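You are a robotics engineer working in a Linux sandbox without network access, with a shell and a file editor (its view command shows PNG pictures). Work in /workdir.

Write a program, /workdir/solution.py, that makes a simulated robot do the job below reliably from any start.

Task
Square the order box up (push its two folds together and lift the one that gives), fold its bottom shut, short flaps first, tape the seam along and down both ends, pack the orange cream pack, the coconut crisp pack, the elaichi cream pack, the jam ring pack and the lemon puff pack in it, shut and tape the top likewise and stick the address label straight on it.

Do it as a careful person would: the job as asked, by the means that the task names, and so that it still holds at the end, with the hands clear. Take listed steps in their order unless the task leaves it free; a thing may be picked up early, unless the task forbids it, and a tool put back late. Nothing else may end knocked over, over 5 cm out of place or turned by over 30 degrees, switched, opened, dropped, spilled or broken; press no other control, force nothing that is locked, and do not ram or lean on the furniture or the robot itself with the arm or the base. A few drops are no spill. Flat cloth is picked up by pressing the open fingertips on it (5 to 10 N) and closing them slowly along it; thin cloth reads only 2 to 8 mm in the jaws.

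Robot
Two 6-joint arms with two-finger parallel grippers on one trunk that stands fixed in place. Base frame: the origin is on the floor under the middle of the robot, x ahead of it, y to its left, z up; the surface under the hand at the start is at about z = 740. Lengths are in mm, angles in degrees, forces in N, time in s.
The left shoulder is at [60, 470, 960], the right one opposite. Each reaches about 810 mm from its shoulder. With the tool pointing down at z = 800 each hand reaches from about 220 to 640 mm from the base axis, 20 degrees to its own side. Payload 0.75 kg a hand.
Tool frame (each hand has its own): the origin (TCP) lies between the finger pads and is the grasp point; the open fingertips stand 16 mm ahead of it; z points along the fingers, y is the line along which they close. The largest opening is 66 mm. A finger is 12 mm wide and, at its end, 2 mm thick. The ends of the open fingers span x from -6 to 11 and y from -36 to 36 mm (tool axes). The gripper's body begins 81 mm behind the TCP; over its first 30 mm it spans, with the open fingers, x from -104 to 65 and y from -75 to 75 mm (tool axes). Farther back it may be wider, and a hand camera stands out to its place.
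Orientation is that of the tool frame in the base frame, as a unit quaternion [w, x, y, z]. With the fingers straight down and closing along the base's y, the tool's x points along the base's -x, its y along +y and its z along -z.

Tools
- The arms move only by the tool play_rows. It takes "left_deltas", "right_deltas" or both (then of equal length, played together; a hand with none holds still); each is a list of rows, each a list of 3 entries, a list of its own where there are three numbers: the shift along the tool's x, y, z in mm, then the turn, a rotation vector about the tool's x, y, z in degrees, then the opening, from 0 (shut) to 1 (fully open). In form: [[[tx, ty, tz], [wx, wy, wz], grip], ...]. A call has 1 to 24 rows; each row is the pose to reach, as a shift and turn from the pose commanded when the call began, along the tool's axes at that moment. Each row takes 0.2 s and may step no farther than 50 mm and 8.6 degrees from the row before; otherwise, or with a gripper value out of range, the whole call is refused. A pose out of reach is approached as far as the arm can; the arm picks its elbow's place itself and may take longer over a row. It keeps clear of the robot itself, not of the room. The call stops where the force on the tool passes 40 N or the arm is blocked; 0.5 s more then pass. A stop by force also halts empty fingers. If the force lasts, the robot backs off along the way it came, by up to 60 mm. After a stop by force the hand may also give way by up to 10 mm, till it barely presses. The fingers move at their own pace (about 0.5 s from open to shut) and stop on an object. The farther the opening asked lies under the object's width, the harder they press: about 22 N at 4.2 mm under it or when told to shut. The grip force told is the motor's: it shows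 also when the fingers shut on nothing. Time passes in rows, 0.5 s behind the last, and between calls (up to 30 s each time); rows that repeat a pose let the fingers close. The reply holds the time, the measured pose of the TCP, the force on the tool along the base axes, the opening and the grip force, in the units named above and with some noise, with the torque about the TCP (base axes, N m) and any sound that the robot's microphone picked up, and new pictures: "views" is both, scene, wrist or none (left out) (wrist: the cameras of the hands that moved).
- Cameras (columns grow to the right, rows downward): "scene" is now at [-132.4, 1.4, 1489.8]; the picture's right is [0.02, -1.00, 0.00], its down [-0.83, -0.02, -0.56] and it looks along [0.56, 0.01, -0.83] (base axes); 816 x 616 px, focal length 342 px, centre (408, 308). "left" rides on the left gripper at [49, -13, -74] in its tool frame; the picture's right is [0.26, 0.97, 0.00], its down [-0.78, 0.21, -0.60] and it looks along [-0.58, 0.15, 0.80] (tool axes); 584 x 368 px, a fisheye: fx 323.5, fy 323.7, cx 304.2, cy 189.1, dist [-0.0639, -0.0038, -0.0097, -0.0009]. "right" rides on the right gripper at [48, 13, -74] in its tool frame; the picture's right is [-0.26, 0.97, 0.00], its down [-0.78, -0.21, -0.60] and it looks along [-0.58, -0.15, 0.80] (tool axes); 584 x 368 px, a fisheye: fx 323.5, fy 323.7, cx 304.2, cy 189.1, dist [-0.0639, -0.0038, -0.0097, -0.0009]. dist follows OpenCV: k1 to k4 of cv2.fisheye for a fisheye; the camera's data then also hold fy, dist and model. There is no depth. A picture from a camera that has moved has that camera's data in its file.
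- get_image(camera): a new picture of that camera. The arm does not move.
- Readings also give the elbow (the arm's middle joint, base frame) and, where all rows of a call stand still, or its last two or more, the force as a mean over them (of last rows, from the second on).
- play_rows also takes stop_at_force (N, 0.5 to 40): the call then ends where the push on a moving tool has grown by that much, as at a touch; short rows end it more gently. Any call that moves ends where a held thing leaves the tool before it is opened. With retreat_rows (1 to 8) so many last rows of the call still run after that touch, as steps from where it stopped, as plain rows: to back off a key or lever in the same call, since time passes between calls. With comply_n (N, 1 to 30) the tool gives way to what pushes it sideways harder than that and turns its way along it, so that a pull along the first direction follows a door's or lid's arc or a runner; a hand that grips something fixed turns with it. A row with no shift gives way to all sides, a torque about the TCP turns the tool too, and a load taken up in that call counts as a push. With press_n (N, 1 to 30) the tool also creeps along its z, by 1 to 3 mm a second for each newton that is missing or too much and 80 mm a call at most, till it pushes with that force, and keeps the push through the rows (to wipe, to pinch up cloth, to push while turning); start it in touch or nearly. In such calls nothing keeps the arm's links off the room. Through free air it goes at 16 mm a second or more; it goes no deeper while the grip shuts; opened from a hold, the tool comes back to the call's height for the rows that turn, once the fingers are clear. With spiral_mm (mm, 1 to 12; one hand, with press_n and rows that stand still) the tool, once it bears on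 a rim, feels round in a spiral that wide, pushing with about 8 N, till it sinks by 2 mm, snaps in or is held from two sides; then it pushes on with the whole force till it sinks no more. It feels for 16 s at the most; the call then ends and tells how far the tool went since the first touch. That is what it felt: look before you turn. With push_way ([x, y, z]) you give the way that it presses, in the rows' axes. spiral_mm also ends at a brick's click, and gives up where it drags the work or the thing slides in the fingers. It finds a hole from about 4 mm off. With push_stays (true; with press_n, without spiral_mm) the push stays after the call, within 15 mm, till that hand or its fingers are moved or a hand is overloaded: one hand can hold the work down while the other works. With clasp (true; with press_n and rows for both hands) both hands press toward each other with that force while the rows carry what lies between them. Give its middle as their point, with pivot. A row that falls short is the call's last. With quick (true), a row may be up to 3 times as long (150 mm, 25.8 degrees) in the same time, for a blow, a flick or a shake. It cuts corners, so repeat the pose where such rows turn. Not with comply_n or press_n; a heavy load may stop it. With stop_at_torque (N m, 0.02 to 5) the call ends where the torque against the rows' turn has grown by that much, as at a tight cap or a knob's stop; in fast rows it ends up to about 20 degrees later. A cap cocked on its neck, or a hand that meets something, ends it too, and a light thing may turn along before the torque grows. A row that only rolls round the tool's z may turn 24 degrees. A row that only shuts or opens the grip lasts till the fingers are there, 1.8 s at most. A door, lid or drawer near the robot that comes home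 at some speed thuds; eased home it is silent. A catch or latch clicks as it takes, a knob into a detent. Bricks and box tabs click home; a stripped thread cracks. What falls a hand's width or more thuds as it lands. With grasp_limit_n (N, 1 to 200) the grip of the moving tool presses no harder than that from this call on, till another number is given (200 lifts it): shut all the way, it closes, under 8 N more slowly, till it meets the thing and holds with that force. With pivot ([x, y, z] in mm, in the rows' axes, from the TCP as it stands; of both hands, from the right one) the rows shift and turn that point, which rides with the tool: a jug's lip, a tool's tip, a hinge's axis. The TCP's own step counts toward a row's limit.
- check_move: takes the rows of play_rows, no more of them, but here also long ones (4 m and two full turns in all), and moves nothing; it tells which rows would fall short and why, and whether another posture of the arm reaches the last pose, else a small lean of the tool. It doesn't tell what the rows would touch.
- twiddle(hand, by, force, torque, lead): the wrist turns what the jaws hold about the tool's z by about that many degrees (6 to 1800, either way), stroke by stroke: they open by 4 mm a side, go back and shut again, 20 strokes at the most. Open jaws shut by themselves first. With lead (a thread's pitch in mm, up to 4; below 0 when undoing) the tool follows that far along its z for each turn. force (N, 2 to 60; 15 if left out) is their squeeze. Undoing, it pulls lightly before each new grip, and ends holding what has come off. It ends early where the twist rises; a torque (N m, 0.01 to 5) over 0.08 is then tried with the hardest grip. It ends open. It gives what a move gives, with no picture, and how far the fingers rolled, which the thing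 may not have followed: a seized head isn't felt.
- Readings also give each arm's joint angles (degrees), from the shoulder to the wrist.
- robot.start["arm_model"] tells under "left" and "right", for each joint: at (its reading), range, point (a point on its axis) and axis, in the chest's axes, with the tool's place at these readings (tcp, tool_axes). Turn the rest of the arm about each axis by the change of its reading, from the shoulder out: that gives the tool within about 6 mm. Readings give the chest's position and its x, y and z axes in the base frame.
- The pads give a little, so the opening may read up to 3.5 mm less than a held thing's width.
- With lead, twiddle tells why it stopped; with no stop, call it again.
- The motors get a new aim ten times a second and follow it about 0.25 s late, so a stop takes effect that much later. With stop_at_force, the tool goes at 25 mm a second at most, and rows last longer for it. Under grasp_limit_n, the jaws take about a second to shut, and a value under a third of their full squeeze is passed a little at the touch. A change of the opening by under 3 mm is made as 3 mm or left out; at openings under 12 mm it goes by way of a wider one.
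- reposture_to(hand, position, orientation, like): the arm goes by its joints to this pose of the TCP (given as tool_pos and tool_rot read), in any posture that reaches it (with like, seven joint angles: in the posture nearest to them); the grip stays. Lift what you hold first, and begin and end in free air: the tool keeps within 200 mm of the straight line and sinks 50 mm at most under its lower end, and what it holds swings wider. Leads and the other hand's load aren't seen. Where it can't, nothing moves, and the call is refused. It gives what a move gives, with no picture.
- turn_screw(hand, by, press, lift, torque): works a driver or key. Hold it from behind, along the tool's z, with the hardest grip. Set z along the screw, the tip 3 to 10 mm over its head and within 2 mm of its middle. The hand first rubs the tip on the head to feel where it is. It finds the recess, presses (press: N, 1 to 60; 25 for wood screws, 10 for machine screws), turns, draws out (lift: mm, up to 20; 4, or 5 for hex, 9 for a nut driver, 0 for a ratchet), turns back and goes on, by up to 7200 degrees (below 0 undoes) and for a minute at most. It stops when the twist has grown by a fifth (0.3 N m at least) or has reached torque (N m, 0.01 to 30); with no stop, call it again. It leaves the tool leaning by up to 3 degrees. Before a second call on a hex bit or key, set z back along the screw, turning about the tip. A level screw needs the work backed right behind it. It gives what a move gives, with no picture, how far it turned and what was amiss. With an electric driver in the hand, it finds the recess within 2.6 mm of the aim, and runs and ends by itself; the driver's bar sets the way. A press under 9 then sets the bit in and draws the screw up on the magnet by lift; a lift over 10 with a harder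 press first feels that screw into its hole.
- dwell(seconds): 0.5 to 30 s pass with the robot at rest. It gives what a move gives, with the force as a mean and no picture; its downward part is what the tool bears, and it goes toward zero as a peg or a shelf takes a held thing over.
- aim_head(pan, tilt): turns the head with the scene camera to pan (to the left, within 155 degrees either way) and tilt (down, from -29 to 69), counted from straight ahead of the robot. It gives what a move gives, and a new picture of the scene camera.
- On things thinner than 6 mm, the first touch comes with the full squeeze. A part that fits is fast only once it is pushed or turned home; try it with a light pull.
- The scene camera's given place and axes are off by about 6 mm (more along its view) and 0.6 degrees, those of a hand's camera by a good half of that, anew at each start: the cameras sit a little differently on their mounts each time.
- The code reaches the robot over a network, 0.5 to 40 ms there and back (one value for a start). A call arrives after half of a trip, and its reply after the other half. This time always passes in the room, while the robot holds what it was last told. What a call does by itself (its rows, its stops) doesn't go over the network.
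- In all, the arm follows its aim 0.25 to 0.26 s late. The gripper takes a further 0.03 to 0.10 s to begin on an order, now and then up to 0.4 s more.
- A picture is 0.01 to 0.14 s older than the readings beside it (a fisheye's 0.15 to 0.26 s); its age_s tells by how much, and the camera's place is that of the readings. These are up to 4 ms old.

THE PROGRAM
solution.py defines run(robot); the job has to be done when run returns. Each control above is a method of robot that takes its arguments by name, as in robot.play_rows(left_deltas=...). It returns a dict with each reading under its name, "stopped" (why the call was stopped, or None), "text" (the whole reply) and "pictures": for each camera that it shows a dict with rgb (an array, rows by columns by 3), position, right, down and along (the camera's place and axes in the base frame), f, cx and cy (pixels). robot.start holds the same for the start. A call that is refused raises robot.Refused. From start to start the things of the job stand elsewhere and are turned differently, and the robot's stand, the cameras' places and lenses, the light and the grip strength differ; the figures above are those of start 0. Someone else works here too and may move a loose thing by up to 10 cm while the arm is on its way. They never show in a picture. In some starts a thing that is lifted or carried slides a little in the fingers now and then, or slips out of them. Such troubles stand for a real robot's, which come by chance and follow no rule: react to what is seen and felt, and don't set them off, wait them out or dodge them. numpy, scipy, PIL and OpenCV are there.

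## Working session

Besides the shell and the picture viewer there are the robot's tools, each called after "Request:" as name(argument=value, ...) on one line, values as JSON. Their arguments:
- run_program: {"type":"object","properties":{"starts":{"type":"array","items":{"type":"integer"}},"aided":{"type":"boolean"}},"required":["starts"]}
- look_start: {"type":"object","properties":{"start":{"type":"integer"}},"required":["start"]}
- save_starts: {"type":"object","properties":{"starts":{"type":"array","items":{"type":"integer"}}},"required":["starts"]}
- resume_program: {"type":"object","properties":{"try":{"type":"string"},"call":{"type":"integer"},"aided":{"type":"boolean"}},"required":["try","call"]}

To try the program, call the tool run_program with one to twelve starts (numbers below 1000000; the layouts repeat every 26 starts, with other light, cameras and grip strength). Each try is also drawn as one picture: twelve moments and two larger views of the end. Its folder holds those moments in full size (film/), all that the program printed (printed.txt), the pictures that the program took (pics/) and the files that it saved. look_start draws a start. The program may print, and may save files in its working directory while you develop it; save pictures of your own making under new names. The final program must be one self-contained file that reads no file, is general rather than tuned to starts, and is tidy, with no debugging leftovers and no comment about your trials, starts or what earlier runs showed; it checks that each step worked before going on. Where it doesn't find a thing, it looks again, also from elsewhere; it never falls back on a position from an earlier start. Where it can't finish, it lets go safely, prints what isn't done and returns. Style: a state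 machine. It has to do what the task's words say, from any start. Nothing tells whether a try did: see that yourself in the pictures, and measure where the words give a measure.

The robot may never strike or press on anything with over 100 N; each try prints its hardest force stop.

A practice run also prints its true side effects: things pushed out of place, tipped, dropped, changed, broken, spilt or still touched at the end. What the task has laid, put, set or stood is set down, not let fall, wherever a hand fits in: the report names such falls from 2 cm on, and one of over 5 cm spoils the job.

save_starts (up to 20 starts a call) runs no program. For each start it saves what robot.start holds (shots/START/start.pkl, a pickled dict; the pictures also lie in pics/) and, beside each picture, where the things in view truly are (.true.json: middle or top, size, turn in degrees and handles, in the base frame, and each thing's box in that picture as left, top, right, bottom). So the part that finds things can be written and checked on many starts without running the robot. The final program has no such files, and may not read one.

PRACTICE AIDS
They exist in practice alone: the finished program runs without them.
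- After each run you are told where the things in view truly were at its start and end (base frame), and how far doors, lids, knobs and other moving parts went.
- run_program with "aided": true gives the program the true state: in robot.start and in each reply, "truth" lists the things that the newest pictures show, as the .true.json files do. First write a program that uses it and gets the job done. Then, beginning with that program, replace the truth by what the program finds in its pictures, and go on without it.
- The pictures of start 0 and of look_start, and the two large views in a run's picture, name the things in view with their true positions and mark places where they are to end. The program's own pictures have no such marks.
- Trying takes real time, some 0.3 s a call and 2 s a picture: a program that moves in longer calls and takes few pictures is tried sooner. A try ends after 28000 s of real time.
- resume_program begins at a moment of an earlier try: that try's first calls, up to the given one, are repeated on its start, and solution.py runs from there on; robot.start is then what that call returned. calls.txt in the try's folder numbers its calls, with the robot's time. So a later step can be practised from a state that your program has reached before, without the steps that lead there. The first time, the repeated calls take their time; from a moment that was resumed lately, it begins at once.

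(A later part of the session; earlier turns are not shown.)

```bash
cd /workdir && cat src/h_job.py | sed -n 1,520p
```

```text
# ------------------------------------------------------------------ the job

# Where the box is worked on (x, y, yaw), and where the gun waits meanwhile.
FLAT_SITE, ROLL_SITE, FOLD_SITE, TAPE_SITE = (405, -45, 90), (388, -30, 90), (376, -111, 136), (382, -113, 143)
PACK_SITE, LABEL_SITE = (383, 40, 90), (400, 60, 90)
GUN_PARK, GUN_REFUGE = Place(vec(585, -470, GUN_LEVEL), 25.0), Place(vec(445, -470, GUN_LEVEL), 20.0)
# For each pack: where along the box it goes down, where it is laid, and the level that it lies on.
PACK_SLOTS = ((-50, -50, 8), (12, -48, 8), (14, 14, 4), (-49, -49, 52), (12, 12, 48))
LABEL_OFF_SEAM = -46.0
TRIES = 8


class Job:
    """The state machine. Each state looks at how things are, does its step, checks it and names the next state."""

    def __init__(self, robot):
        self.body = Body(robot)
        self.left, self.right = self.body.arms
        self.box = Box(440, 130, 90, LYING, shear=2)
        self.edges = self.label = self.gun = self.gun_home = self.gun_seat = None
        self.packs, self.bare = {}, []
        self.gun_hangs, self.gun_misses = False, 0
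        self.tries, self.attempt = Counter(), 0
        self.to_do = ['square the box up', 'shut and tape its bottom', *(f'pack the {name}' for name in PACKS),
                      'shut and tape its top', 'stick the label on', 'put the tape gun back']

    def run(self, state=None):
        state = state or self.survey
        while state:
            self.attempt = self.tries[state.__name__, len(self.to_do)]
            self.tries[state.__name__, len(self.to_do)] += 1
            if self.attempt >= TRIES:
                return self.give_up()
            try:
                state = state()
            except Trouble as trouble:
                print(f'{state.__name__}: {trouble}')
                self.withdraw()
        print('The box is packed, taped and labelled.')

    def done(self, step):
        if step in self.to_do:
            self.to_do.remove(step)

    def withdraw(self):
        """Takes the hands up and away; one that holds the flaps down stays."""
        for arm in self.body.arms:
            if arm.holds != 'flaps':
                with suppress(Trouble):
                    if arm.holds is None:
                        self.body.grip(arm, min(1, max(arm.grip, (arm.opening + 14) / 66)))
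                    p, R = arm.goal
                    if clearance(self.body, arm, arm.goal_q) < 30:
                        self.body.lift_off(arm, Z * 10 - R[:, 2] * 15, Z * max(40, 990 - p[2]) - R[:, 2] * 25)
                if arm.holds not in ('gun', 'handle'):
                    with suppress(Trouble):
                        self.rest(arm)

    def rest(self, *arms):
        for arm in arms or self.body.arms:
            travel(self.body, arm, REST[arm.name])

    def give_up(self):
        with suppress(Trouble):
            if self.left.holds == 'flaps':
                self.left.hold(None)
            self.withdraw()
            self.put_gun_aside()
            self.rest()
        print('Not done:', ', '.join(self.to_do))

    # ---- looking

    def seek(self, what, finder):
        """Finds a thing with the head's camera or, failing that, with the cameras of free hands."""
        found = finder(self.body.look())
        free = [arm for arm in self.body.arms if arm.holds is None and not arm.push.any()]
        if found is None and free:
            self.rest(*free)
            found = finder(self.body.look())
        for arm in free:
            for q in SURVEY[arm.name][:4]:
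                if found is not None:
                    break
                if clearance(self.body, arm, vec(*q)) > 30:
                    travel(self.body, arm, vec(*q))
                    found = finder(self.body.look(arm))
                    self.rest(arm)
        if found is None:
            raise Trouble(f'{what} is not to be seen')
        return found

    def expect(self, box):
        self.box, self.body.blocks['box'] = box, box.block

    def see_box(self, *others):
        """Finds the box, in the shape that it should have or in one of these others."""
        def finder(view):
            self.edges = EdgeMap(view)
            for swing in (33, 90)[:1 if self.box.roll == LYING else 2]:
                box = max((self.edges.search(box, 136, swing) for box in (self.box, *others)), key=self.edges.rate)
                if box.is_at(self.box.site, 25, 10):
                    break
            return box if self.edges.clarity(box) > (0.075 if box.is_at(self.box.site, 15, 4) else 0.115) else None

        self.expect(self.seek('the box', finder))
        return self.box

    def see_flaps(self, *which):
        self.expect(self.edges.settle(self.edges.fit_flaps(self.box, self.box.end, which)))
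        return [getattr(self.box, self.box.end)[i] for i in which]

    def see_gun(self):
        self.gun = self.seek('the tape gun', find_gun)
        self.body.blocks['gun'] = Block(self.gun.p, GUN_SIZE, self.gun.axes)

    def see_pack(self, name):
        """Finds a pack on the tray or the table or, if it has slipped out of the hand, in the box."""
        def finder(view):
            keep_off = [block for key, block in self.body.blocks.items() if key not in PACKS]
            return find_pack(view, name, (210, -300), (800, 620), PACK_LEVEL, keep_off)

        pack = finder(self.body.look())
        if pack is None and self.box.roll == UPRIGHT and self.attempt:
            pack = self.pack_in_box(name, peek(self.body, self.left, self.box.centre, -Z, 330), PACK_LEVEL + 25)
        self.packs[name] = pack = pack or self.seek(f'the {name}', finder)
        self.body.blocks[name] = Block(pack.p, (140, 50, 50), pack.axes)
        return pack

    def pack_in_box(self, name, view, level):
        pack = find_pack(view, name, self.box.centre - 160, self.box.centre + 160, level)
        return pack if pack and self.box.block.distance(pack.p) < 0 else None

    def see_pack_closely(self, name, pack):
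        """Finds a pack at whatever height it lies, from two pictures taken across it."""
        way = unit((pack.p - self.left.shoulder) * (1, 1, 0)) * 0.25 - Z
        views = [peek(self.body, self.left, pack.p, way + pack.axes[:, 1] * side, 330) for side in (-0.22, 0.22)]
        found = [find_pack(view, name, pack.p - 160, pack.p + 160, pack.p[2]) for view in views]
        if None in found:
            raise Trouble(f'the {name} is not to be seen from above')
        eyes = np.array([view.p for view in views])
        x, y, z = triangulate(eyes, np.array([unit(seen.p - eye) for seen, eye in zip(found, eyes)]))
        return Place(vec(x, y, max(z, PACK_LEVEL)), found[1].yaw)

    def confirm(self, what, arm, shape, place, mm):
        """Makes sure that a thing still lies under the hand that is about to take it."""
        seen, share = fit_place(self.body.look(arm), shape, place, 0.2)
        if share < 0.15 or np.any(np.abs((seen.p - place.p) @ place.axes) > (20, mm, 1)):
            raise Trouble(f'{what} has been moved')
        return seen

    def approach(self, routes):
        """Brings hands to the starts of their routes and makes sure that the box is still where it was."""
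        for arm, route in routes.items():
            if route[0][2] is not None and abs(route[0][2] - arm.grip) > 0.01:
                self.body.grip(arm, route[0][2], wait=1)
            reach(self.body, arm, route)
        edges = EdgeMap(self.body.look())
        found = edges.search(self.box, 112, 18)
        if not found.is_at(self.box.site, 7, 3) and edges.rate(found) > edges.rate(self.box) + 25:
            self.expect(found)
            raise Trouble('the box has been moved')

    def approach_both(self, *pairs):
        self.approach(dict(zip(self.body.arms, zip(*pairs))))

    # ---- moving the box

    def place_box(self, site, mm, degrees):
        """Brings the box to a site in the way that suits its shape."""
        for _ in range(4):
            box = self.box
            if box.is_at(site, mm, degrees):
                return
            move = self.drag_box if box.roll == LYING else self.carry_box if max(getattr(box, box.end)) < 45 else self.slide_box
            move(box, site)
            self.expect(box.at(site))
            self.see_shear() if box.roll == LYING else self.see_box()
        if not self.box.is_at(site, 2 * mm, 2 * degrees):
            raise Trouble('the box does not go to its site')

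    def carry_box(self, box, site):
        body, there = self.body, box.at(site)
        way = [on_flap_tops(box.at(site, part), 0, 12) for part in np.linspace(0, 1, 8)]
        self.approach_both(on_flap_tops(box, 0.6, 50), on_flap_tops(box, 0.6), *way)
        body.both(on_flap_tops(box, 0.6, 15), on_flap_tops(box, 0.6), step=15)
        body.both(on_flap_tops(box, 0), wait=4)
        if min(arm.opening for arm in body.arms) < 0.5:
            raise Trouble('a hand has missed its flap')
        packed = len(PACKS) - len(self.packs)
        self.left.hold(None, 1 + 0.5 * packed)
        self.right.hold(None, 1 + 0.7 * packed)
        try:
            body.both(*way, step=15, spin=4)
            body.both(on_flap_tops(there, 0), step=6)
        finally:
            for arm in body.arms:
                arm.hold(None)
        body.both(on_flap_tops(there, 0), wait=1)
        body.both(on_flap_tops(there, 0.6), wait=3)
        body.both(on_flap_tops(there, 0.6, 15), on_flap_tops(there, 0.6, 55))

    def drag_box(self, box, site):
        there, shears = box.at(site), np.linspace(box.shear, 2, int(box.shear / 10) + 1)
        way = [on_flat(box.at(site, part), 2, 8) for part in np.linspace(0, 1, 8)]
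        down, up = [on_flat(box, shear) for shear in shears], [on_flat(there, shear) for shear in shears[::-1]]
        self.approach_both(on_flat(box, box.shear, 0, 40), *down, *way, *up)
        self.body.both(*down, way[0], step=10, wait=1)
        drags = [3 * unit(end[0] - start[0] + 1e-3) for start, end in zip(way[0], way[-1])]
        self.body.both(*[[(p, R, grip, push + drag) for (p, R, grip, push), drag in zip(pair, drags)] for pair in way],
                       way[-1], *up, on_flat(there, box.shear, 0, 60), step=12, spin=3)

    def slide_box(self, box, site):
        there = box.at(site)
        way = [on_corners(box.at(site, part), 6) for part in np.linspace(0, 1, 8)]
        self.approach_both(on_corners(box, 0, 16, 55), on_corners(box, 0, 16), *way)
        self.body.both(on_corners(box, 0, 16), on_corners(box), way[0], step=10, wait=1)
        self.body.both(*way, step=12, spin=3)
        self.body.both(on_corners(there), on_corners(there, 0, 12), on_corners(there, 0, 12, 55), step=12)

    def roll_box(self, roll, site):
        """Clasps the box by its ends, turns it about its length and sets it down at a site."""
        body, box = self.body, self.box
        there = replace(box.at(site), roll=roll)
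        start, end = (each.centre + each.axes[:, 2] * 14 * (box.bottom == SHUT) for each in (box, there))
        first = 180 if box.roll == LYING else 0
        last, over = first + roll - box.roll, np.append((start + end)[:2] / 2, 930)
        dips = [15 * cosd(angle) ** 2 for angle in (first, last)]

        def hands(x, y, z, *more):
            return on_ends(vec(x, y, z), *more)

        keys = [(*start, box.yaw, first, dips[0], 10), (*start[:2], 925, box.yaw, first, 3, 10),
                (*over, (box.yaw + there.yaw) / 2, (first + last) / 2, 0, 10), (*end[:2], 920, there.yaw, last, 0, 10),
                (*(end + Z * 30), there.yaw, last, dips[1] * 0.7, 10), (*(end - Z * 3), there.yaw, last, dips[1] * 0.8, 10)]
        beside, after = hands(*keys[0][:6], 0, 30), hands(*keys[-1][:6], 0, 25)
        way = sweep(hands, keys, 8)
        self.approach_both([raised(pose, Z * 60) for pose in beside], beside, *way)
        body.both(beside)
        body.both(hands(*keys[0][:6], 0, 3), hands(*keys[0]), step=10, wait=2)
        body.both(*way, step=15)
        self.expect(there)
        body.both(hands(*keys[-1][:6]), after, step=10)
        body.both([raised(pose, Z * 100 - pose[1][:, 2] * 15) for pose in after])

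    # ---- the gun

    def take_gun(self):
        body, arm = self.body, self.right
        self.put_gun_aside()
        for _ in range(5):
            gun = find_gun(body.look())
            if gun and self.gun_misses < 2 and self.gun_grasp(gun) is not None:
                break
            self.fetch_gun()
        else:
            raise Trouble('the tape gun does not come to lie well')
        self.gun, body.blocks['gun'] = gun, Block(gun.p, GUN_SIZE, gun.axes)
        self.gun_misses += 1
        body.grip(arm, 0.75, wait=1)
        p, R = on_handle(gun)
        travel(body, arm, arm.solve(p + Z * 90, R, self.gun_grasp(gun)))
        body.glide(arm, arm.solve(p + Z * 48, R), 1)
        seen = self.confirm('the tape gun', arm, GUN_SHAPE, gun, 12)
        p = p + R[:, 1] * ((seen.p - gun.p) @ R[:, 1])
        for height in (24, 6, 3, 0.5, -2):              # as deep as the table and the gun's base plate allow
            body.glide(arm, arm.solve(p + Z * height, R), 1)
            if arm.force[2] > 7:
                for back in (10, 4):
                    body.glide(arm, arm.solve(p + Z * (height + back), R), 1)
                break
        body.grip(arm, 0, wait=4)
        if not 15 < arm.opening < 28:
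            body.grip(arm, 0.75)
            raise Trouble('the handle of the tape gun is not in the jaws')
        del body.blocks['gun']
        self.gun_misses = 0
        self.hold_gun(GUN_SEAT)
        body.glide(arm, arm.solve(p + Z * 60, R), 2)
        if arm.opening < 12:
            raise Trouble('the tape gun has slipped out')

    def gun_grasp(self, gun):
        """Joint angles for the working grasp of the gun, or None where the hand has no room for it."""
        arm, (p, R) = self.right, on_handle(gun)
        q = max(postures(arm.shoulder, p, R), key=joint_room, default=None)
        if q is None or joint_room(q) < 4 or not postures(arm.shoulder, p + Z * 90, R):
            return None
        points, radii = outline(arm, q)
        return q if min((self.body.blocks[key].distance(points) - radii).min() for key in ('box', 'feeder')) > 0 else None

    def fetch_gun(self):
        """Takes a fallen gun one step further: tips it off its edge, drags it into the open, or turns it roll up."""
        body, arm = self.body, self.right
        finder = partial(find_roll, box=self.box)
        spot, first = self.seek('the tape gun', finder)
        body.blocks['gun'] = Block(spot, (300, 300, 200))
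        body.grip(arm, 0.92, wait=1)
        spot, view = finder(peek(body, arm, spot, -Z, 380)) or (spot, first)
        p, R = fit_fallen_gun([view, first], spot)
        body.blocks['gun'] = Block(p + R @ ROLL, (100, 100, 54), R)
        if abs(R[2, 1]) > 0.85:
            self.topple_gun(p, R)
        else:
            self.move_gun(p, R)
        body.grip(arm, 0.92)
        p, R = arm.goal
        body.glide(arm, arm.solve(p - R[:, 2] * 70, R), 3)
        self.gun_misses = 0
        self.rest(arm)

    def come_to_gun(self, p, R, spots, cost):
        """Brings the hand to the cheapest hold on one of these spots of a fallen gun that there is room for."""
        body, arm, options = self.body, self.right, []
        for spot in spots:
            for side, slant, tilt in lattice((1, -1), range(-48, 49, 12), range(-45, 46, 15)):
                hold = Pinch(spot, heading(R[:, 0]), side, slant, tilt)
                options += [(cost(hold, q) + abs(tilt) + abs(slant) / 3 + abs(q[3]) / 8 + abs(q[5]) / 20 + max(0, 50 - q[2]), hold, q)
                            for q in postures(arm.shoulder, *hold.at(p + R @ spot + Z * abs(tilt) / 5)) if joint_room(q) > 8]
        for _, hold, q in sorted(options, key=lambda option: option[0]):
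            grasp, tool = chain(arm.shoulder, q)[:2]
            if clearance(body, arm, q) > 0 and postures(arm.shoulder, grasp - tool[:, 2] * 75, tool):
                body.blocks['gun'] = Block(p, GUN_SIZE, R)
                travel(body, arm, arm.solve(grasp - tool[:, 2] * 75, tool, q))
                body.glide(arm, q, 4)
                return hold
        raise Trouble('the tape gun is out of reach')

    def topple_gun(self, p, R):
        """Pushes a gun that stands on its edge over, away from what is near it and roll up if there is the choice."""
        def cost(hold, q):
            landing = (p + R @ ROLL - R[:, 2] * np.sign(hold.spot[2]) * 90) * (1, 1, 0) + Z * GUN_LEVEL
            room = min(self.body.blocks[key].distance(landing) for key in ('box', 'feeder'))
            return 5 * max(0, 60 - room) - hold.spot[2] / 2 + np.linalg.norm(landing - GUN_REFUGE.p) / 2

        arm = self.right
        self.body.grip(arm, 0, wait=1)
        hold = self.come_to_gun(p, R, [ROLL + R[2] * 42 + Z * side for side in (55, -55)], cost)
        self.carry_pinched(hold, hold, arm.goal[0] + arm.goal[1] @ PINCH - R[:, 2] * hold.spot[2] * 1.3, 3)

    def move_gun(self, p, R):
        def lifts(hold, q):
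            turned = R[2, 2] < 0 or abs(wrap(hold.yaw - GUN_REFUGE.yaw)) > 90
            return turned and hold.spot[0] < -90 and abs(hold.tilt) < 20 and arm.torque(q)[1] < MOST_TORQUE - 2.3

        body, arm = self.body, self.right
        hold = self.come_to_gun(p, R, PINCH_SPOTS, lambda hold, q: hold.spot[0] / 5 - 60 * lifts(hold, q))
        lifting = lifts(hold, arm.goal_q)
        body.grip(arm, 0, wait=4)
        if arm.opening < 12:
            body.grip(arm, 0.92)
            raise Trouble('the tape gun is not in the jaws')
        arm.hold('handle', 4.5 if lifting else 1.5, PINCH, PINCH)
        try:
            self.rehang_gun(hold, np.sign(R[2, 2])) if lifting else self.drag_gun(hold)
        finally:
            arm.hold(None)
        body.blocks['gun'] = Block(GUN_REFUGE.p, GUN_SIZE, GUN_REFUGE.axes)

    def carry_pinched(self, start, end, point, legs):
        """Takes the hand from one hold to another along a straight line to a point."""
        arm = self.right
        origin = arm.goal[0] + arm.goal[1] @ PINCH
        for part in np.linspace(0, 1, legs + 1)[1:]:
            self.body.swing(arm, arm.solve(*start.towards(end, part).at(origin + (point - origin) * part)))

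    def drag_gun(self, hold):
        """Slides the gun to the refuge, end for end if that is the shorter turn."""
        yaw = hold.yaw + wrap(GUN_REFUGE.yaw - hold.yaw, 180)
        ahead = turn(Z * yaw)[:, 0]
        end = replace(hold, yaw=yaw, slant=12 * (np.sign(ahead[0]) + hold.side), tilt=0)
        self.carry_pinched(hold, hold, self.right.goal[0] + self.right.goal[1] @ PINCH + Z * 12, 1)
        self.carry_pinched(hold, end, GUN_REFUGE.p + ahead * hold.spot[0] + Z * 20, 8)
        self.carry_pinched(end, end, GUN_REFUGE.p + ahead * hold.spot[0] + Z * 4, 1)

    def rehang_gun(self, hold, face):
        """Lifts the gun by its handle till it hangs, swings its far end outwards and lets that trail till it lies roll up."""
        body, arm, length = self.body, self.right, 153 - hold.spot[0]
        over, upright = GUN_REFUGE.p + Z * (length + 15), replace(hold, tilt=0)
        grasp = arm.goal[0] + arm.goal[1] @ PINCH
        tops = [np.append((grasp + (over - grasp) * part)[:2], over[2]) for part in np.linspace(0, 1, 11)]
        top = next((top for top in tops if np.linalg.norm(top - (HAND + 9) * upright.at(top)[1][:, 2] - arm.shoulder) < 560), over)
        self.carry_pinched(hold, upright, top, 6)
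        end = replace(upright, yaw=GUN_REFUGE.yaw, side=hold.side * face, slant=-20)
        for pose, legs in ((replace(upright, slant=0), 3), (end, 4)):
            body.glide(arm, arm.solve(*pose.at(over), vec(0, 0, 90, 0, 90, 0)), legs)
        rest = GUN_REFUGE.p + GUN_REFUGE.axes @ hold.spot
        for angle in range(15, 91, 15):
            point = (rest + GUN_REFUGE.axes[:, 0] * (length * (1 - sind(angle)) + 50 * (1 - angle / 90))
                     + Z * (length * cosd(angle) - 26 * (1 - sind(angle)) + 25 * (angle < 30)))
            slant = np.interp(angle, (30, 75), (38, 12 + 12 * end.side))
            body.glide(arm, arm.solve(*replace(end, slant=slant).at(point)), 1 + (angle < 30))

    def hold_gun(self, seat):
        self.gun_seat, (middle, axes) = seat, gun_in_hand(*seat)
        corners = np.vstack([lattice((-153, -100, -40), (-30, -5), (-20, 20)), lattice((-20, 34, 90), (-48, 8, 62), (-29, 29)),
                             lattice((125, 153), (-62, -22), (-29, 29))])
        self.right.hold('gun', 4.5, middle + axes @ (25 * X), middle + axes @ ROLLER, middle + corners @ axes.T, -axes[:, 2])

    def gun_pose(self, seat):
        (p, R), (middle, axes) = self.right.pose, gun_in_hand(*seat)
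        return p + R @ middle, R @ axes

    def gun_sag(self, view):
        """How far the roll of the gun, just lifted, has stayed behind the hand."""
        def pose(values):
            return self.gun.p + Z * (56 - values[0]), self.gun.axes

        return Silhouette(view, GUN_SHAPE, *pose([10]), 0.5).fit(pose, vec(12))[0][0]

    def see_gun_in_hand(self):
        """Measures how the gun sits in the jaws."""
        def pose(values):
            return self.gun_pose(GUN_SEAT + (values[0], values[1], 0, values[2]))

        (slant, ahead, up), share = Silhouette(self.body.look(), HELD_GUN_SHAPE, *pose(FREE), 0.5).fit(pose, vec(4, 4, 2))
        if share < 0.1 or self.right.opening < 12 or slant > 12 or abs(up) > 16:
            raise Trouble('the tape gun has slipped')
        self.hold_gun(GUN_SEAT + (slant, ahead - np.clip(ahead, -5, 13), 0, up))

    def see_roller(self):
        """Measures the box, and how the gun has turned in the jaws, after a push."""
        view = self.body.look()
        self.expect(EdgeMap(view).settle(self.box))
        slant, _ = find_roller(view, lambda slant, aside: self.gun_pose(self.gun_seat + (slant, aside / 6, aside, 0)))
        self.hold_gun(self.gun_seat + (slant, 0, 0, 0))

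    def put_gun(self, place):
        body, arm = self.body, self.right
        if self.gun_hangs:
            self.turn_gun(hanging=False)
        p, R = on_handle(place)
        q = max(postures(arm.shoulder, p + Z * 25, R), key=joint_room, default=None)
        travel(body, arm, arm.solve(p + Z * 85, R, q))
        body.glide(arm, q, 2)
        for height in (14, 8, 5, 3):
            body.glide(arm, arm.solve(p + Z * height, R), 1)
            if arm.force[2] > 5:
                break
        arm.hold(None)
        self.gun, body.blocks['gun'] = place, Block(place.p, GUN_SIZE, place.axes)
        body.grip(arm, 0.75)
        body.glide(arm, arm.solve(p + Z * 90, R), 3)

    def put_gun_aside(self):
        if self.right.holds == 'gun':
            if self.right.opening > 12:
                self.put_gun(GUN_PARK if self.gun_hangs else self.gun)
            self.right.hold(None)
            self.gun_hangs = False
            self.rest(self.right)

    def turn_gun(self, hanging):
        """Turns the gun roller down, or back level, without its weight twisting it sideways in the jaws."""
        arm, self.gun_hangs = self.right, True
        stations = [(vec(530, -450, 925), turn(Z * yaw) @ frame(-Z, Y)) for yaw in (GUN_PARK.yaw, self.box.yaw - 270)]
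        for p, R in (stations + [self.roller(-165, 50, -15)[:2]])[::1 if hanging else -1]:
            travel(self.body, arm, arm.solve(p, R, vec(0, 0, 90, 0, 90, 0)))
        self.gun_hangs = hanging

    def roller(self, spot, height, slope, wall=0.0, down=0.0):
        """The pose that puts the gun's roller over the seam, pushing on an end wall or downwards."""
        (along, across), arm = self.box.level_axes, self.right
        point = self.box.lid + along * spot + across * 0.6 * wall + Z * (height + 2)
        for angle in slope + np.sign(20 - slope) * np.arange(0, 20, 2):
            ahead, aside = lean(along, angle), -along * cosd(angle) + Z * sind(angle)
            R = np.column_stack([ahead, aside, np.cross(ahead, aside)]) @ gun_in_hand(*self.gun_seat)[1].T
            pose = touch(point, R, arm.contact, 0, along * wall - Z * down)
            if np.linalg.norm(pose[0] - HAND * R[:, 2] - arm.shoulder) < 590:
                break
        return pose

    def roll_tape(self, *keys):
        """Rolls the gun through these roller poses, keeping up a downward push; tells whether it got to the last."""
        arm, sink = self.right, 0.0
        for key in keys:
            p, R, grip, push = self.roller(*key)
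            for _ in range(4):
                self.body.go(arm, (p - Z * sink * (push[2] < 0), R, grip, push), step=8, wait=1)
                if push[2] == 0:
                    break
                if np.hypot(*arm.lag[:2]) > 14:         # the roller has left the lid or run against something
                    self.body.lift_off(arm, arm.lag, arm.lag + Z * 50)
                    return False
                before, sink = sink, np.clip(sink - np.clip(arm.lag[2], -5, 5), -12, 15)
                if sink < before + 2:
                    break
        return True

    # ---- states

    def survey(self):
        body = self.body
        body.call('aim_head', pan=0, tilt=52)
        for arm in body.arms:
            body.swing(arm, REST[arm.name])
        views = [body.look()]
        for arm in body.arms:
            for q in SURVEY[arm.name]:
                body.swing(arm, vec(*q))
                views.append(body.look(arm))
            body.swing(arm, REST[arm.name])
        for name, arm in (('scene', None), ('left', self.left), ('right', self.right)):
            body.gains[name] = white_balance([view for view in views if view.arm is arm])
        calibrate(body, views, self.seek('the label', find_label).p)
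        self.label = self.seek('the label', find_label)
        body.blocks['feeder'] = Block(self.label.p + vec(14, 0, -37), (145, 110, 76))
        body.blocks['leaflet'] = Block(self.label.p + vec(160, 330, 45), (180, 480, 240))
        self.see_box()
        self.see_gun()
        self.gun_home = self.gun
        for name in PACKS:
            self.see_pack(name)
        return self.park_gun

    def park_gun(self):
        self.take_gun()
        self.put_gun(GUN_PARK)
```

```bash
cd /workdir && cat src/h_job.py | sed -n 520,980p
```

```text
        self.put_gun(GUN_PARK)
        self.rest(self.right)
        self.see_gun()
        if np.linalg.norm(self.gun.p - GUN_PARK.p) > 60:
            raise Trouble('the tape gun is still in the way')
        return self.square_up

    def see_shear(self):
        box = self.see_box(*(replace(self.box, shear=shear) for shear in (2, 15, 27, 39, 51, 63, 76, 90)))
        for reach_degrees in (12, 4):
            box = self.edges.settle(self.edges.fit_shear(box, np.clip(box.shear + np.linspace(-1, 1, 9) * reach_degrees, 2, 135)))
        self.expect(box)
        return box

    def open_box(self, box):
        """Pushes the folds together, lifts the right one till the walls stand upright, and lets the box sink half way back."""
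        body, along = self.body, box.level_axes[0]
        force = 21 + min(2 * self.attempt, 6)
        keys = [(2, force), (5, force), (10, force), (20, 15), (30, 10), (40, 6), (55, 4), (70, 4), (85, 4), (100, 3)]
        keys = [key for key in keys if key[0] > box.shear - 12]
        beside, touching = (on_folds(box, keys[0][0], 0, gap) for gap in (14, 0))
        self.approach_both([raised(pose, Z * 60) for pose in beside], beside, *sweep(partial(on_folds, box), keys))
        body.both([raised(pose, Z * 10) for pose in beside], step=15)
        body.both(*[(left[:3] + (-2 * Z,), right) for left, right in (beside, touching)], step=5)
        for before, (shear, force) in zip(keys[:1] + keys, keys):
            body.both(*sweep(partial(on_folds, box), [before, (shear, force)]), step=12, wait=2 * (shear < 15))
            if (self.left.lag - self.right.lag) @ along > 20 or self.right.felt @ along < force - 10:
                break
        body.call('dwell', seconds=8)
        back = sweep(partial(on_folds, box), [(shear, 0, 0), (min(shear, 35), 0, 10)], 12)
        body.both(*back, [raised(pose, Z * 90 + side * along * 20) for pose, side in zip(back[-1], (1, -1))], step=12)
        self.expect(replace(box, shear=45))
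        self.rest()
        if self.see_shear().shear < 22:
            raise Trouble('the fold does not give')

    def set_creases(self, box):
        """Bends the half open box well past square, so that it springs back to square."""
        body, along = self.body, box.level_axes[0]

        def hands(shear, force, gap=0.0):
            return on_folds(box, shear, min(force, 3), gap / 2)[0], on_ridge(box, shear, force, gap, gap / 8)

        start, beside = box.shear, hands(box.shear, 0, 32)
        raising = sweep(hands, [(start, 2), ((start + 95) / 2, 3), (95, 6)], 6)
        bending = sweep(partial(on_ridge, box), [(95, 10), (105, 7), (115, 5), (135, 4)])
        self.approach({self.left: [raised(beside[0], Z * 60), beside[0], *(pair[0] for pair in raising)],
                       self.right: [raised(beside[1], Z * 50), beside[1], *(pair[1] for pair in raising), *bending]})
        body.both(beside, step=15)
        body.both(hands(start, 0), *raising, hands(95, 10), step=10)
        body.lift_off(self.left, along * 20 + Z * 20, along * 170 + Z * 150)
        body.go(self.right, *bending, step=10)
        body.call('dwell', seconds=min(15 + 5 * self.attempt, 30))
        body.go(self.right, *sweep(partial(on_ridge, box), [(135, 4), (105, 5), (90, 5)], 8), step=10)
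        body.go(self.right, on_ridge(box, 90), on_ridge(box, 90, 0, 20, 8), step=5)
        body.go(self.right, on_ridge(box, 90, 0, 30, 80))
        self.expect(replace(box, shear=90))
        self.rest()

    def square_up(self):
        if self.see_shear().shear < 60:
            self.place_box(FLAT_SITE, 20, 4)
        if self.box.shear < 22:
            self.open_box(self.box)
        if self.box.shear < 82:
            self.set_creases(self.box)
        if self.see_shear().shear < 82:
            raise Trouble(f'the box has sprung back to {self.box.shear:.0f} degrees')
        self.done('square the box up')
        return self.stand_bottom_up

    def stand_bottom_up(self):
        if self.see_box(replace(self.box, roll=BOTTOM_UP)).roll == LYING:
            self.roll_box(BOTTOM_UP, ROLL_SITE)
            self.rest()
            if self.see_box(replace(self.box, roll=LYING)).roll == LYING:
                raise Trouble('the box has not turned')
        self.expect(replace(self.box, shear=90))
        return self.present_box

    def present_box(self):
        self.see_box()
        self.place_box(FOLD_SITE, 10, 3)
        return self.shut_flaps

    def shut_flaps(self):
        body = self.body
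        self.see_box(self.box.ajar)
        front, back, *short = self.see_flaps(0, 2, 1, 3)
        if max(front, back) < 35 and self.box.end == 'top':
            self.pin_short_flaps(self.box)
        else:
            if max(front, back) < 35 and min(short) < 80:
                self.bend_short_flaps(self.box)
            self.start_long_flaps(self.box)
        box = self.box
        body.both(*sweep(partial(on_long_flaps, box), LONG_FOLD[1:]), step=10)
        body.call('dwell', seconds=10)
        body.go(self.left, on_long_flap(box, -1, 90, 15))
        self.left.hold('flaps')
        along, across = box.level_axes
        body.lift_off(self.right, Z * 30 + (across - along) * 10, Z * 70 + (across - along) * 40)
        self.expect(replace(box, **{box.end: SHUT}))
        self.rest(self.right)
        box = self.see_box()
        ajar = self.edges.fit_flaps(box, box.end, (0, 2), range(30, 96, 3))
        if self.edges.rate(ajar) > self.edges.rate(box) + 8 and min(getattr(ajar, box.end)) < 82:
            self.left.hold(None)
            self.expect(box.ajar)
            raise Trouble('the long flaps have not gone down')
        self.bare = [up_first_end, onto_seam, along_seam, down_last_end]
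        return self.tape_seam

    def bend_short_flaps(self, box):
        """Bends both short flaps of the empty box well past shut, so that they stay."""
        def short(*values):
            return [on_short_flap(box, side, *values) for side in (1, -1)]

        way = sweep(short, [(0, 0, 90, 25), *SHORT_FOLD, *OVERBEND])
        self.approach_both(short(0, 0, 90, 25), *way)
        self.body.both(*way, step=10)
        self.body.call('dwell', seconds=20)
        self.body.both(*[short(*key) for key in SHORT_RETURN], step=15)
        self.expect(replace(box, bottom=(0, 88, 0, 88)))
        self.rest()
        self.see_box()
        if min(self.see_flaps(1, 3)) < 78:
            raise Trouble('a short flap has sprung back')

    def start_long_flaps(self, box):
        beside, way = on_long_flaps(box, 0, 0, 17), sweep(partial(on_long_flaps, box), LONG_FOLD)
        self.approach_both([raised(pose, Z * 40) for pose in beside], beside, *way)
        self.body.both(beside)
        self.body.both(on_long_flaps(box, 0), *way[:5], step=10)

    def pin_short_flaps(self, box):
        """The packs are under the right short flap, so the right hand keeps it down till a long flap is over it."""
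        body, left, right = self.body, self.left, self.right
        along = box.level_axes[0]
        folding = [(0, 0, 90, 25), *SHORT_FOLD]
        way = sweep(lambda *values: (on_short_flap(box, 1, *values), pinning_short_flap(box, *values)), folding)
        bend = sweep(partial(on_short_flap, box, 1), [SHORT_FOLD[-1], *OVERBEND])
        self.approach({left: [on_short_flap(box, 1, *folding[0]), *(pair[0] for pair in way), *bend],
                       right: [pinning_short_flap(box, *folding[0]), *(pair[1] for pair in way)]})
        body.both(*way, step=10)
        body.go(left, *bend, step=10)
        body.go(right, pinning_short_flap(box, 90, 6, 25), pinning_short_flap(box, 94, 16, 25), step=7)
        body.call('dwell', seconds=12)
        body.go(left, *[on_short_flap(box, 1, *key) for key in SHORT_RETURN], step=15)
        self.expect(replace(box, top=(0, 88, 0, 90)))
        for arm, side in ((left, -1), (right, 1)):
            if arm is right:
                body.lift_off(right, Z * 25, Z * 110 - along * 50)
            long = partial(on_long_flap, box, side)
            way = sweep(long, LONG_FOLD)
            body.grip(arm, way[0][2], wait=1)
            reach(body, arm, [raised(long(0, 0, 17), Z * 40), long(0, 0, 17), *way])
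            body.go(arm, long(0, 0, 17))
            body.go(arm, long(0, 0), *way[:5], step=10)

    def hold_seam(self):
        """Puts the left hand astride the seam, unless it is there."""
        pose = on_long_flap(self.box, -1, 90, 15)
        if self.left.holds == 'flaps' and self.left.grip > 0.5:
            return
        if self.left.holds == 'flaps':
            self.body.lift_off(self.left, Z * 25)
            self.body.go(self.left, raised(pose, Z * 25))
        else:
            self.approach({self.left: [raised(pose, Z * 60), pose]})
        self.body.go(self.left, raised(pose, FREE), pose, step=10)
        self.left.hold('flaps')

    def release_flaps(self):
        if self.left.holds == 'flaps':
            self.left.hold(None)
            self.body.lift_off(self.left, Z * 50)
        self.rest(self.left)

    def lay_tape(self, stretch, rips):
        """Lays a stretch if it is still bare, a second time if too little tape is heard to come off; tells if it caught."""
        for again in (0, 1):
            hover, *keys = stretch(8 + 2 * again)
            self.roll_tape(hover)
            if stretch is up_first_end:
                self.see_gun_in_hand()
            elif stretch is not down_last_end:
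                self.see_roller()
            if stretch not in self.bare:
                return True
            if stretch is onto_seam:                    # the push on the first end has twisted the roller back
                keys = [(spot + 19 * (up_first_end in self.bare) + 8 * again, *more) for spot, *more in keys]
            self.body.heard = ''
            if stretch is down_last_end:
                self.touch_last_end((-5, 5)[(self.attempt + again) % 2], 8 + 2 * again)
            if self.roll_tape(*keys) and self.body.heard.count('rip') >= rips:
                return True
        return False

    def touch_last_end(self, highest, force):
        """Presses the roller on the last end just under its edge: lower each time that it runs onto the lid instead."""
        for height in range(highest, highest - 37, -12):
            self.roll_tape((166, height, 66), (148, height, 68, -force))
            if self.right.felt @ self.box.level_axes[0] < -3:
                break
            self.roll_tape((148, 22, 64), (172, 22, 62))

    def tape_seam(self):
        body, right = self.body, self.right
        self.put_gun_aside()
        if not self.see_box().is_at(TAPE_SITE, 50, 6):
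            self.release_flaps()
            if getattr(self.see_box(self.box.ajar), self.box.end) != SHUT:
                return self.present_box
            self.place_box(TAPE_SITE, 15, 3)
        self.hold_seam()
        self.take_gun()
        box = self.see_box()
        if self.gun_sag(self.edges.view) > 21:
            raise Trouble('the tape gun has slid down in the jaws')
        self.turn_gun(hanging=True)
        self.lay_tape(up_first_end, 1)
        if not self.lay_tape(onto_seam, 2):
            raise Trouble('the tape has not caught on the flaps')
        self.roll_tape((-50, 36, -10))
        body.lift_off(self.left, Z * 20)
        body.go(self.left, beside_seam(box, gap=25))
        body.go(self.left, beside_seam(box), beside_seam(box, 18), step=10)
        body.glide(right, postures(right.shoulder, *self.roller(-50, 40, 24)[:2])[1], 5)
        self.lay_tape(along_seam, 3)
        self.roll_tape((124, 36, 50))
        self.lay_tape(down_last_end, 1)
        self.roll_tape((208, 30, 48), (208, 70, 45))
        return self.check_tape

    def check_tape(self):
        self.release_flaps()
        self.put_gun_aside()
        self.rest()
        if getattr(self.see_box(self.box.ajar), self.box.end) != SHUT:
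            print('The flaps have sprung open.')
            return self.present_box
        if not self.box.is_at(TAPE_SITE, 50, 12):
            self.place_box(TAPE_SITE, 15, 3)
            self.rest()
            self.see_box()
        box, top, (along, across) = self.box, self.edges.view, self.box.level_axes
        seam = np.outer(range(-118, 120, 4), along)
        end = peek(self.body, self.right, box.lid - 134 * along - 20 * Z, along - Z * 0.9, 220)
        self.rest()
        down = np.outer(range(12, 42, 3), -Z)
        spots = {up_first_end: (end, down - 134 * along), onto_seam: (top, seam[:18]), along_seam: (top, seam[18:]),
                 down_last_end: (top, down + 134 * along)}
        self.bare = [stretch for stretch, (view, points) in spots.items()
                     if np.count_nonzero(~taped(view, box.lid + points, across)) > 1]
        if self.bare:
            print('Tape is missing:', ', '.join(stretch.__name__.replace('_', ' ') for stretch in self.bare))
            return self.tape_seam
        self.done(f'shut and tape its {box.end}')
        return self.stand_upright if box.end == 'bottom' else self.take_label

    def stand_upright(self):
        if self.see_box(replace(self.box, roll=UPRIGHT)).roll != UPRIGHT:
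            self.place_box(ROLL_SITE, 25, 6)
            self.roll_box(UPRIGHT, PACK_SITE)
            self.rest()
            if self.see_box(replace(self.box, roll=BOTTOM_UP)).roll != UPRIGHT:
                raise Trouble('the box has not turned')
        return self.pack

    def pack(self):
        body, arm = self.body, self.left
        name = next(iter(self.packs))
        down, spot, level = PACK_SLOTS[list(PACKS).index(name)]
        if arm.holds != 'pack' or arm.opening < 39:
            arm.hold(None)
            self.see_box()
            self.place_box(PACK_SITE, 25, 6)
            self.rest(self.right)
            self.take_pack(name)
        if arm.holds:
            inside, height = partial(in_box, self.see_box()), level + 33
            way = [inside(max(down, -10), 255), inside(down, height + 50), inside(down, height + 4), inside(spot, height + 4),
                   inside(spot, height)]
            self.approach({arm: way})
            body.go(arm, way[1])
            body.go(arm, *way[2:], step=10)
            if arm.opening < 39:
                raise Trouble(f'the {name} has slipped out')
            arm.hold(None)
            body.grip(arm, 0.8)
            body.go(arm, inside(spot, height + 50), step=15)
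            body.go(arm, inside(max(spot, -10), 255))
            if self.pack_in_box(name, body.look(arm), PACK_LEVEL + level) is None:
                raise Trouble(f'the {name} is not in the box')
        del self.packs[name]
        self.done(f'pack the {name}')
        return self.pack if self.packs else self.present_box

    def take_pack(self, name):
        body, arm = self.body, self.left
        pack = self.see_pack(name)
        in_the_box = self.box.block.distance(pack.p) < 0
        if self.attempt or in_the_box:                  # a pack that has fallen may lie on top of others
            pack = self.see_pack_closely(name, pack)
        body.grip(arm, 0.87, wait=1)
        lift = self.come_to_pack_in_box(pack) if in_the_box else self.come_to_pack(name, pack)
        del body.blocks[name]
        if lift is None:
            print(f'The {name} has fallen into the box and stays as it lies.')
            return
        body.grip(arm, 0.55)
        if not 39 < arm.opening < 54:
            body.grip(arm, 0.87)
            body.go(arm, *lift)
            raise Trouble(f'the {name} is not in the jaws')
        level = on_pack(FREE, X)[1]
        arm.hold('pack', 1.2, PACK_GRASP, PACK_GRASP, PACK_GRASP + (PACK_SHAPE - Z * 13) @ level, -level[2])
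        body.go(arm, lift[0], step=10)
        body.go(arm, *lift[1:])

    def come_to_pack(self, name, pack):
        """Puts the open left hand round a pack, leaning away from the box if need be; gives the way up from there."""
        def route(pack, way, tilt):
            grasp, high = pack.p + Z * 13, vec(min(pack.p[0], 520), pack.p[1], PACK_LEVEL + 228)
            down = [on_pack(grasp + turn(way * tilt) @ shift, way, None, tilt) for shift in (Z * 107 + way * 60, Z * 42, FREE, Z * 30)]
            return down + [on_pack(grasp + turn(way * tilt) @ Z * 70, way, None, tilt), on_pack(high, way, None, tilt / 2)]

        def room(way, tilt):
            with suppress(Trouble):
                poses = route(pack, way, tilt)
                points = outline(arm, arm.solve(*poses[2][:2], posture_for(arm, poses)))[0]
                return min(self.box.block.distance(points).min(), 8) - abs(tilt) / 4 + way @ (-0.5, 1, 0)
            return -np.inf

        body, arm = self.body, self.left
        way, tilt = max(((pack.axes[:, 0] * side, tilt) for side in (1, -1) for tilt in (0, 14, -14, 28, -28)), key=lambda v: room(*v))
        reach(body, arm, route(pack, way, tilt))
        seen = find_pack(body.look(arm), name, pack.p - 100, pack.p + 100, pack.p[2])
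        if seen is None or np.linalg.norm(seen.p - pack.p) > 25:
            raise Trouble(f'the {name} has been moved')
        way = seen.axes[:, 0] * np.sign(seen.axes[:, 0] @ way)
        _, over, grasp, *lift = route(Place(seen.p + way * ((pack.p - seen.p) @ way), seen.yaw), way, tilt)
        body.go(arm, over)
        self.confirm(f'the {name}', arm, [(PACKS[name], PACK_SHAPE)], seen, 7)
        body.go(arm, grasp, step=12)
        return lift

    def come_to_pack_in_box(self, pack):
        """The same for a pack that has fallen into the box; gives None where the hand does not fit in."""
        box, twist = self.box, wrap(pack.yaw - self.box.yaw - 90, 180)
        spot, aside = box.level_axes @ (pack.p - box.centre)
        spot += (aside + 10) * np.tan(np.radians(twist))
        if abs(spot) > 62 or abs(twist) > 30:
            return None
        height, twist = pack.p[2] - TABLE + 13, np.clip(twist / 2, -8, 8)
        lift = [in_box(box, spot, height + 50, None, twist), in_box(box, np.clip(spot, -10, 30), 255)]
        grasp = in_box(box, spot, height, None, twist)
        self.approach({self.left: [*lift[::-1], grasp]})
        self.body.go(self.left, lift[0])
        self.body.go(self.left, grasp, step=10)
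        return lift

    def take_label(self):
        body, arm = self.body, self.right
        self.see_box()
        self.place_box(LABEL_SITE, 25, 8)
        self.rest()
        label = self.seek('the label', find_label)
        way = label.axes[:, 0]
        edge = label.p - way * 44
        route = [on_label(edge + Z * up - way * back, way, 22, 0.35) for back, up in ((40, 25), (25, 0), (0, 0), (50, 56), (70, 160))]
        body.grip(arm, 0.35, wait=1)
        reach(body, arm, route)
        body.go(arm, route[1], step=10)
        body.go(arm, route[2], step=6)
        body.grip(arm, 0, wait=4)
        arm.hold('label', corners=lattice((-38, 38), (0, -35), (20, 115)))
        body.go(arm, route[3][:2], step=5)
        body.go(arm, route[4][:2])
        return self.stick_label

    def stick_label(self):
        body, left, right = self.body, self.left, self.right
        box = self.see_box()
        along, across = box.level_axes
        middle = box.lid + across * LABEL_OFF_SEAM

        def edge(spot, height, grip=None):
            return on_label(middle + along * spot + Z * height, along, 30, grip)

        def finger(spot, aside, force=0.0, gap=0.0):
            return touch(middle + along * spot + across * aside + Z * gap, frame(lean(along, 28), across), HEEL, 0.3, -Z * force)

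        arc = [edge(57 - np.sqrt(102 ** 2 - height ** 2), height) for height in (65, 55, 45, 30, 15, 6)]
        self.approach({right: [edge(-28, 110), *arc, edge(-85, 60)], left: [finger(60, 0, gap=110), finger(35, 0), finger(-52, 0)]})
        body.go(right, edge(-28, 80), step=10)
        body.go(right, *arc, step=5, wait=1)
        body.go(left, finger(45, 0, gap=20))
        body.go(left, finger(45, 0), finger(45, 0, 6), finger(0, 0, 6), step=8)
        body.go(right, edge(-45, 8, 0.2), wait=3)
        right.hold(None)
        body.go(right, edge(-75, 8), step=4)
        body.go(right, edge(-100, 60))
        self.rest(right)
        for aside in (0, 22, -22):
            body.go(left, finger(0, aside, gap=8), finger(0, aside), *[finger(spot, aside, 6) for spot in (0, -52, 52)],
                    finger(52, aside), finger(52, aside, gap=8), step=10)
        body.lift_off(left, Z * 60)
        self.rest()
        self.done('stick the label on')
        return self.return_gun

    def return_gun(self):
        self.take_gun()
        self.put_gun(self.gun_home)
        self.rest()
        self.see_gun()
        if np.linalg.norm(self.gun.p - self.gun_home.p) > 25 or abs(wrap(self.gun.yaw - self.gun_home.yaw)) > 12:
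            raise Trouble('the tape gun is not back in its place')
        self.done('put the tape gun back')
        return None


# Angle, force, and distance from the crease and from the flap, along the way of a folding hand.
SHORT_FOLD = [(0, 0, 66, 15), (0, 0, 66, 0), (45, 3.5, 62, 0), (90, 4, 58, 0)]
OVERBEND = [(115, 4.5, 58, 0), (145, 5, 58, 0)]
SHORT_RETURN = [(115, 2), (90, 0), (70, 0), (45, 0, 80), (15, 0, 115)]
LONG_FOLD = [(0, 0), (20, 4.5), (48, 5.5), (70, 6), (85, 7), (90, 7)]


# The stretches of the tape. A key is where the roller is along and over the lid, the gun's slope, and its pushes.
def up_first_end(force):
    return [(-172, 34, -15), (-172, 30, -15), (-172, -42, -15), (-146, -42, -15, 3), *[(-124, height, -15, force) for height in (-42, -22, 8)],
            (-152, 8, -15), (-152, 34, -10)]


def onto_seam(force):
    pressing = [(spot, 12, -10, 0, force) for spot in (-116, -88, -60)]
    return [(-116, 34, -10), (-116, 30, -10), (-116, 16, -10), *pressing, (-60, 12, -10), (-60, 36, -10)]


def along_seam(force):
    pressing = [(spot, 12, slope, 0, force) for spot, slope in ((-62, 24), (-10, 25), (35, 27), (90, 38), (137, 48))]
    return [(-55, 34, 24), (-62, 30, 24), (-62, 16, 24), *pressing, (130, 16, 50), (126, 36, 50)]


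def down_last_end(force):
    return [(172, 28, 60), (148, -40, 68, -force), (176, -40, 60), (180, 0, 58)]


def run(robot):
    Job(robot).run()
```

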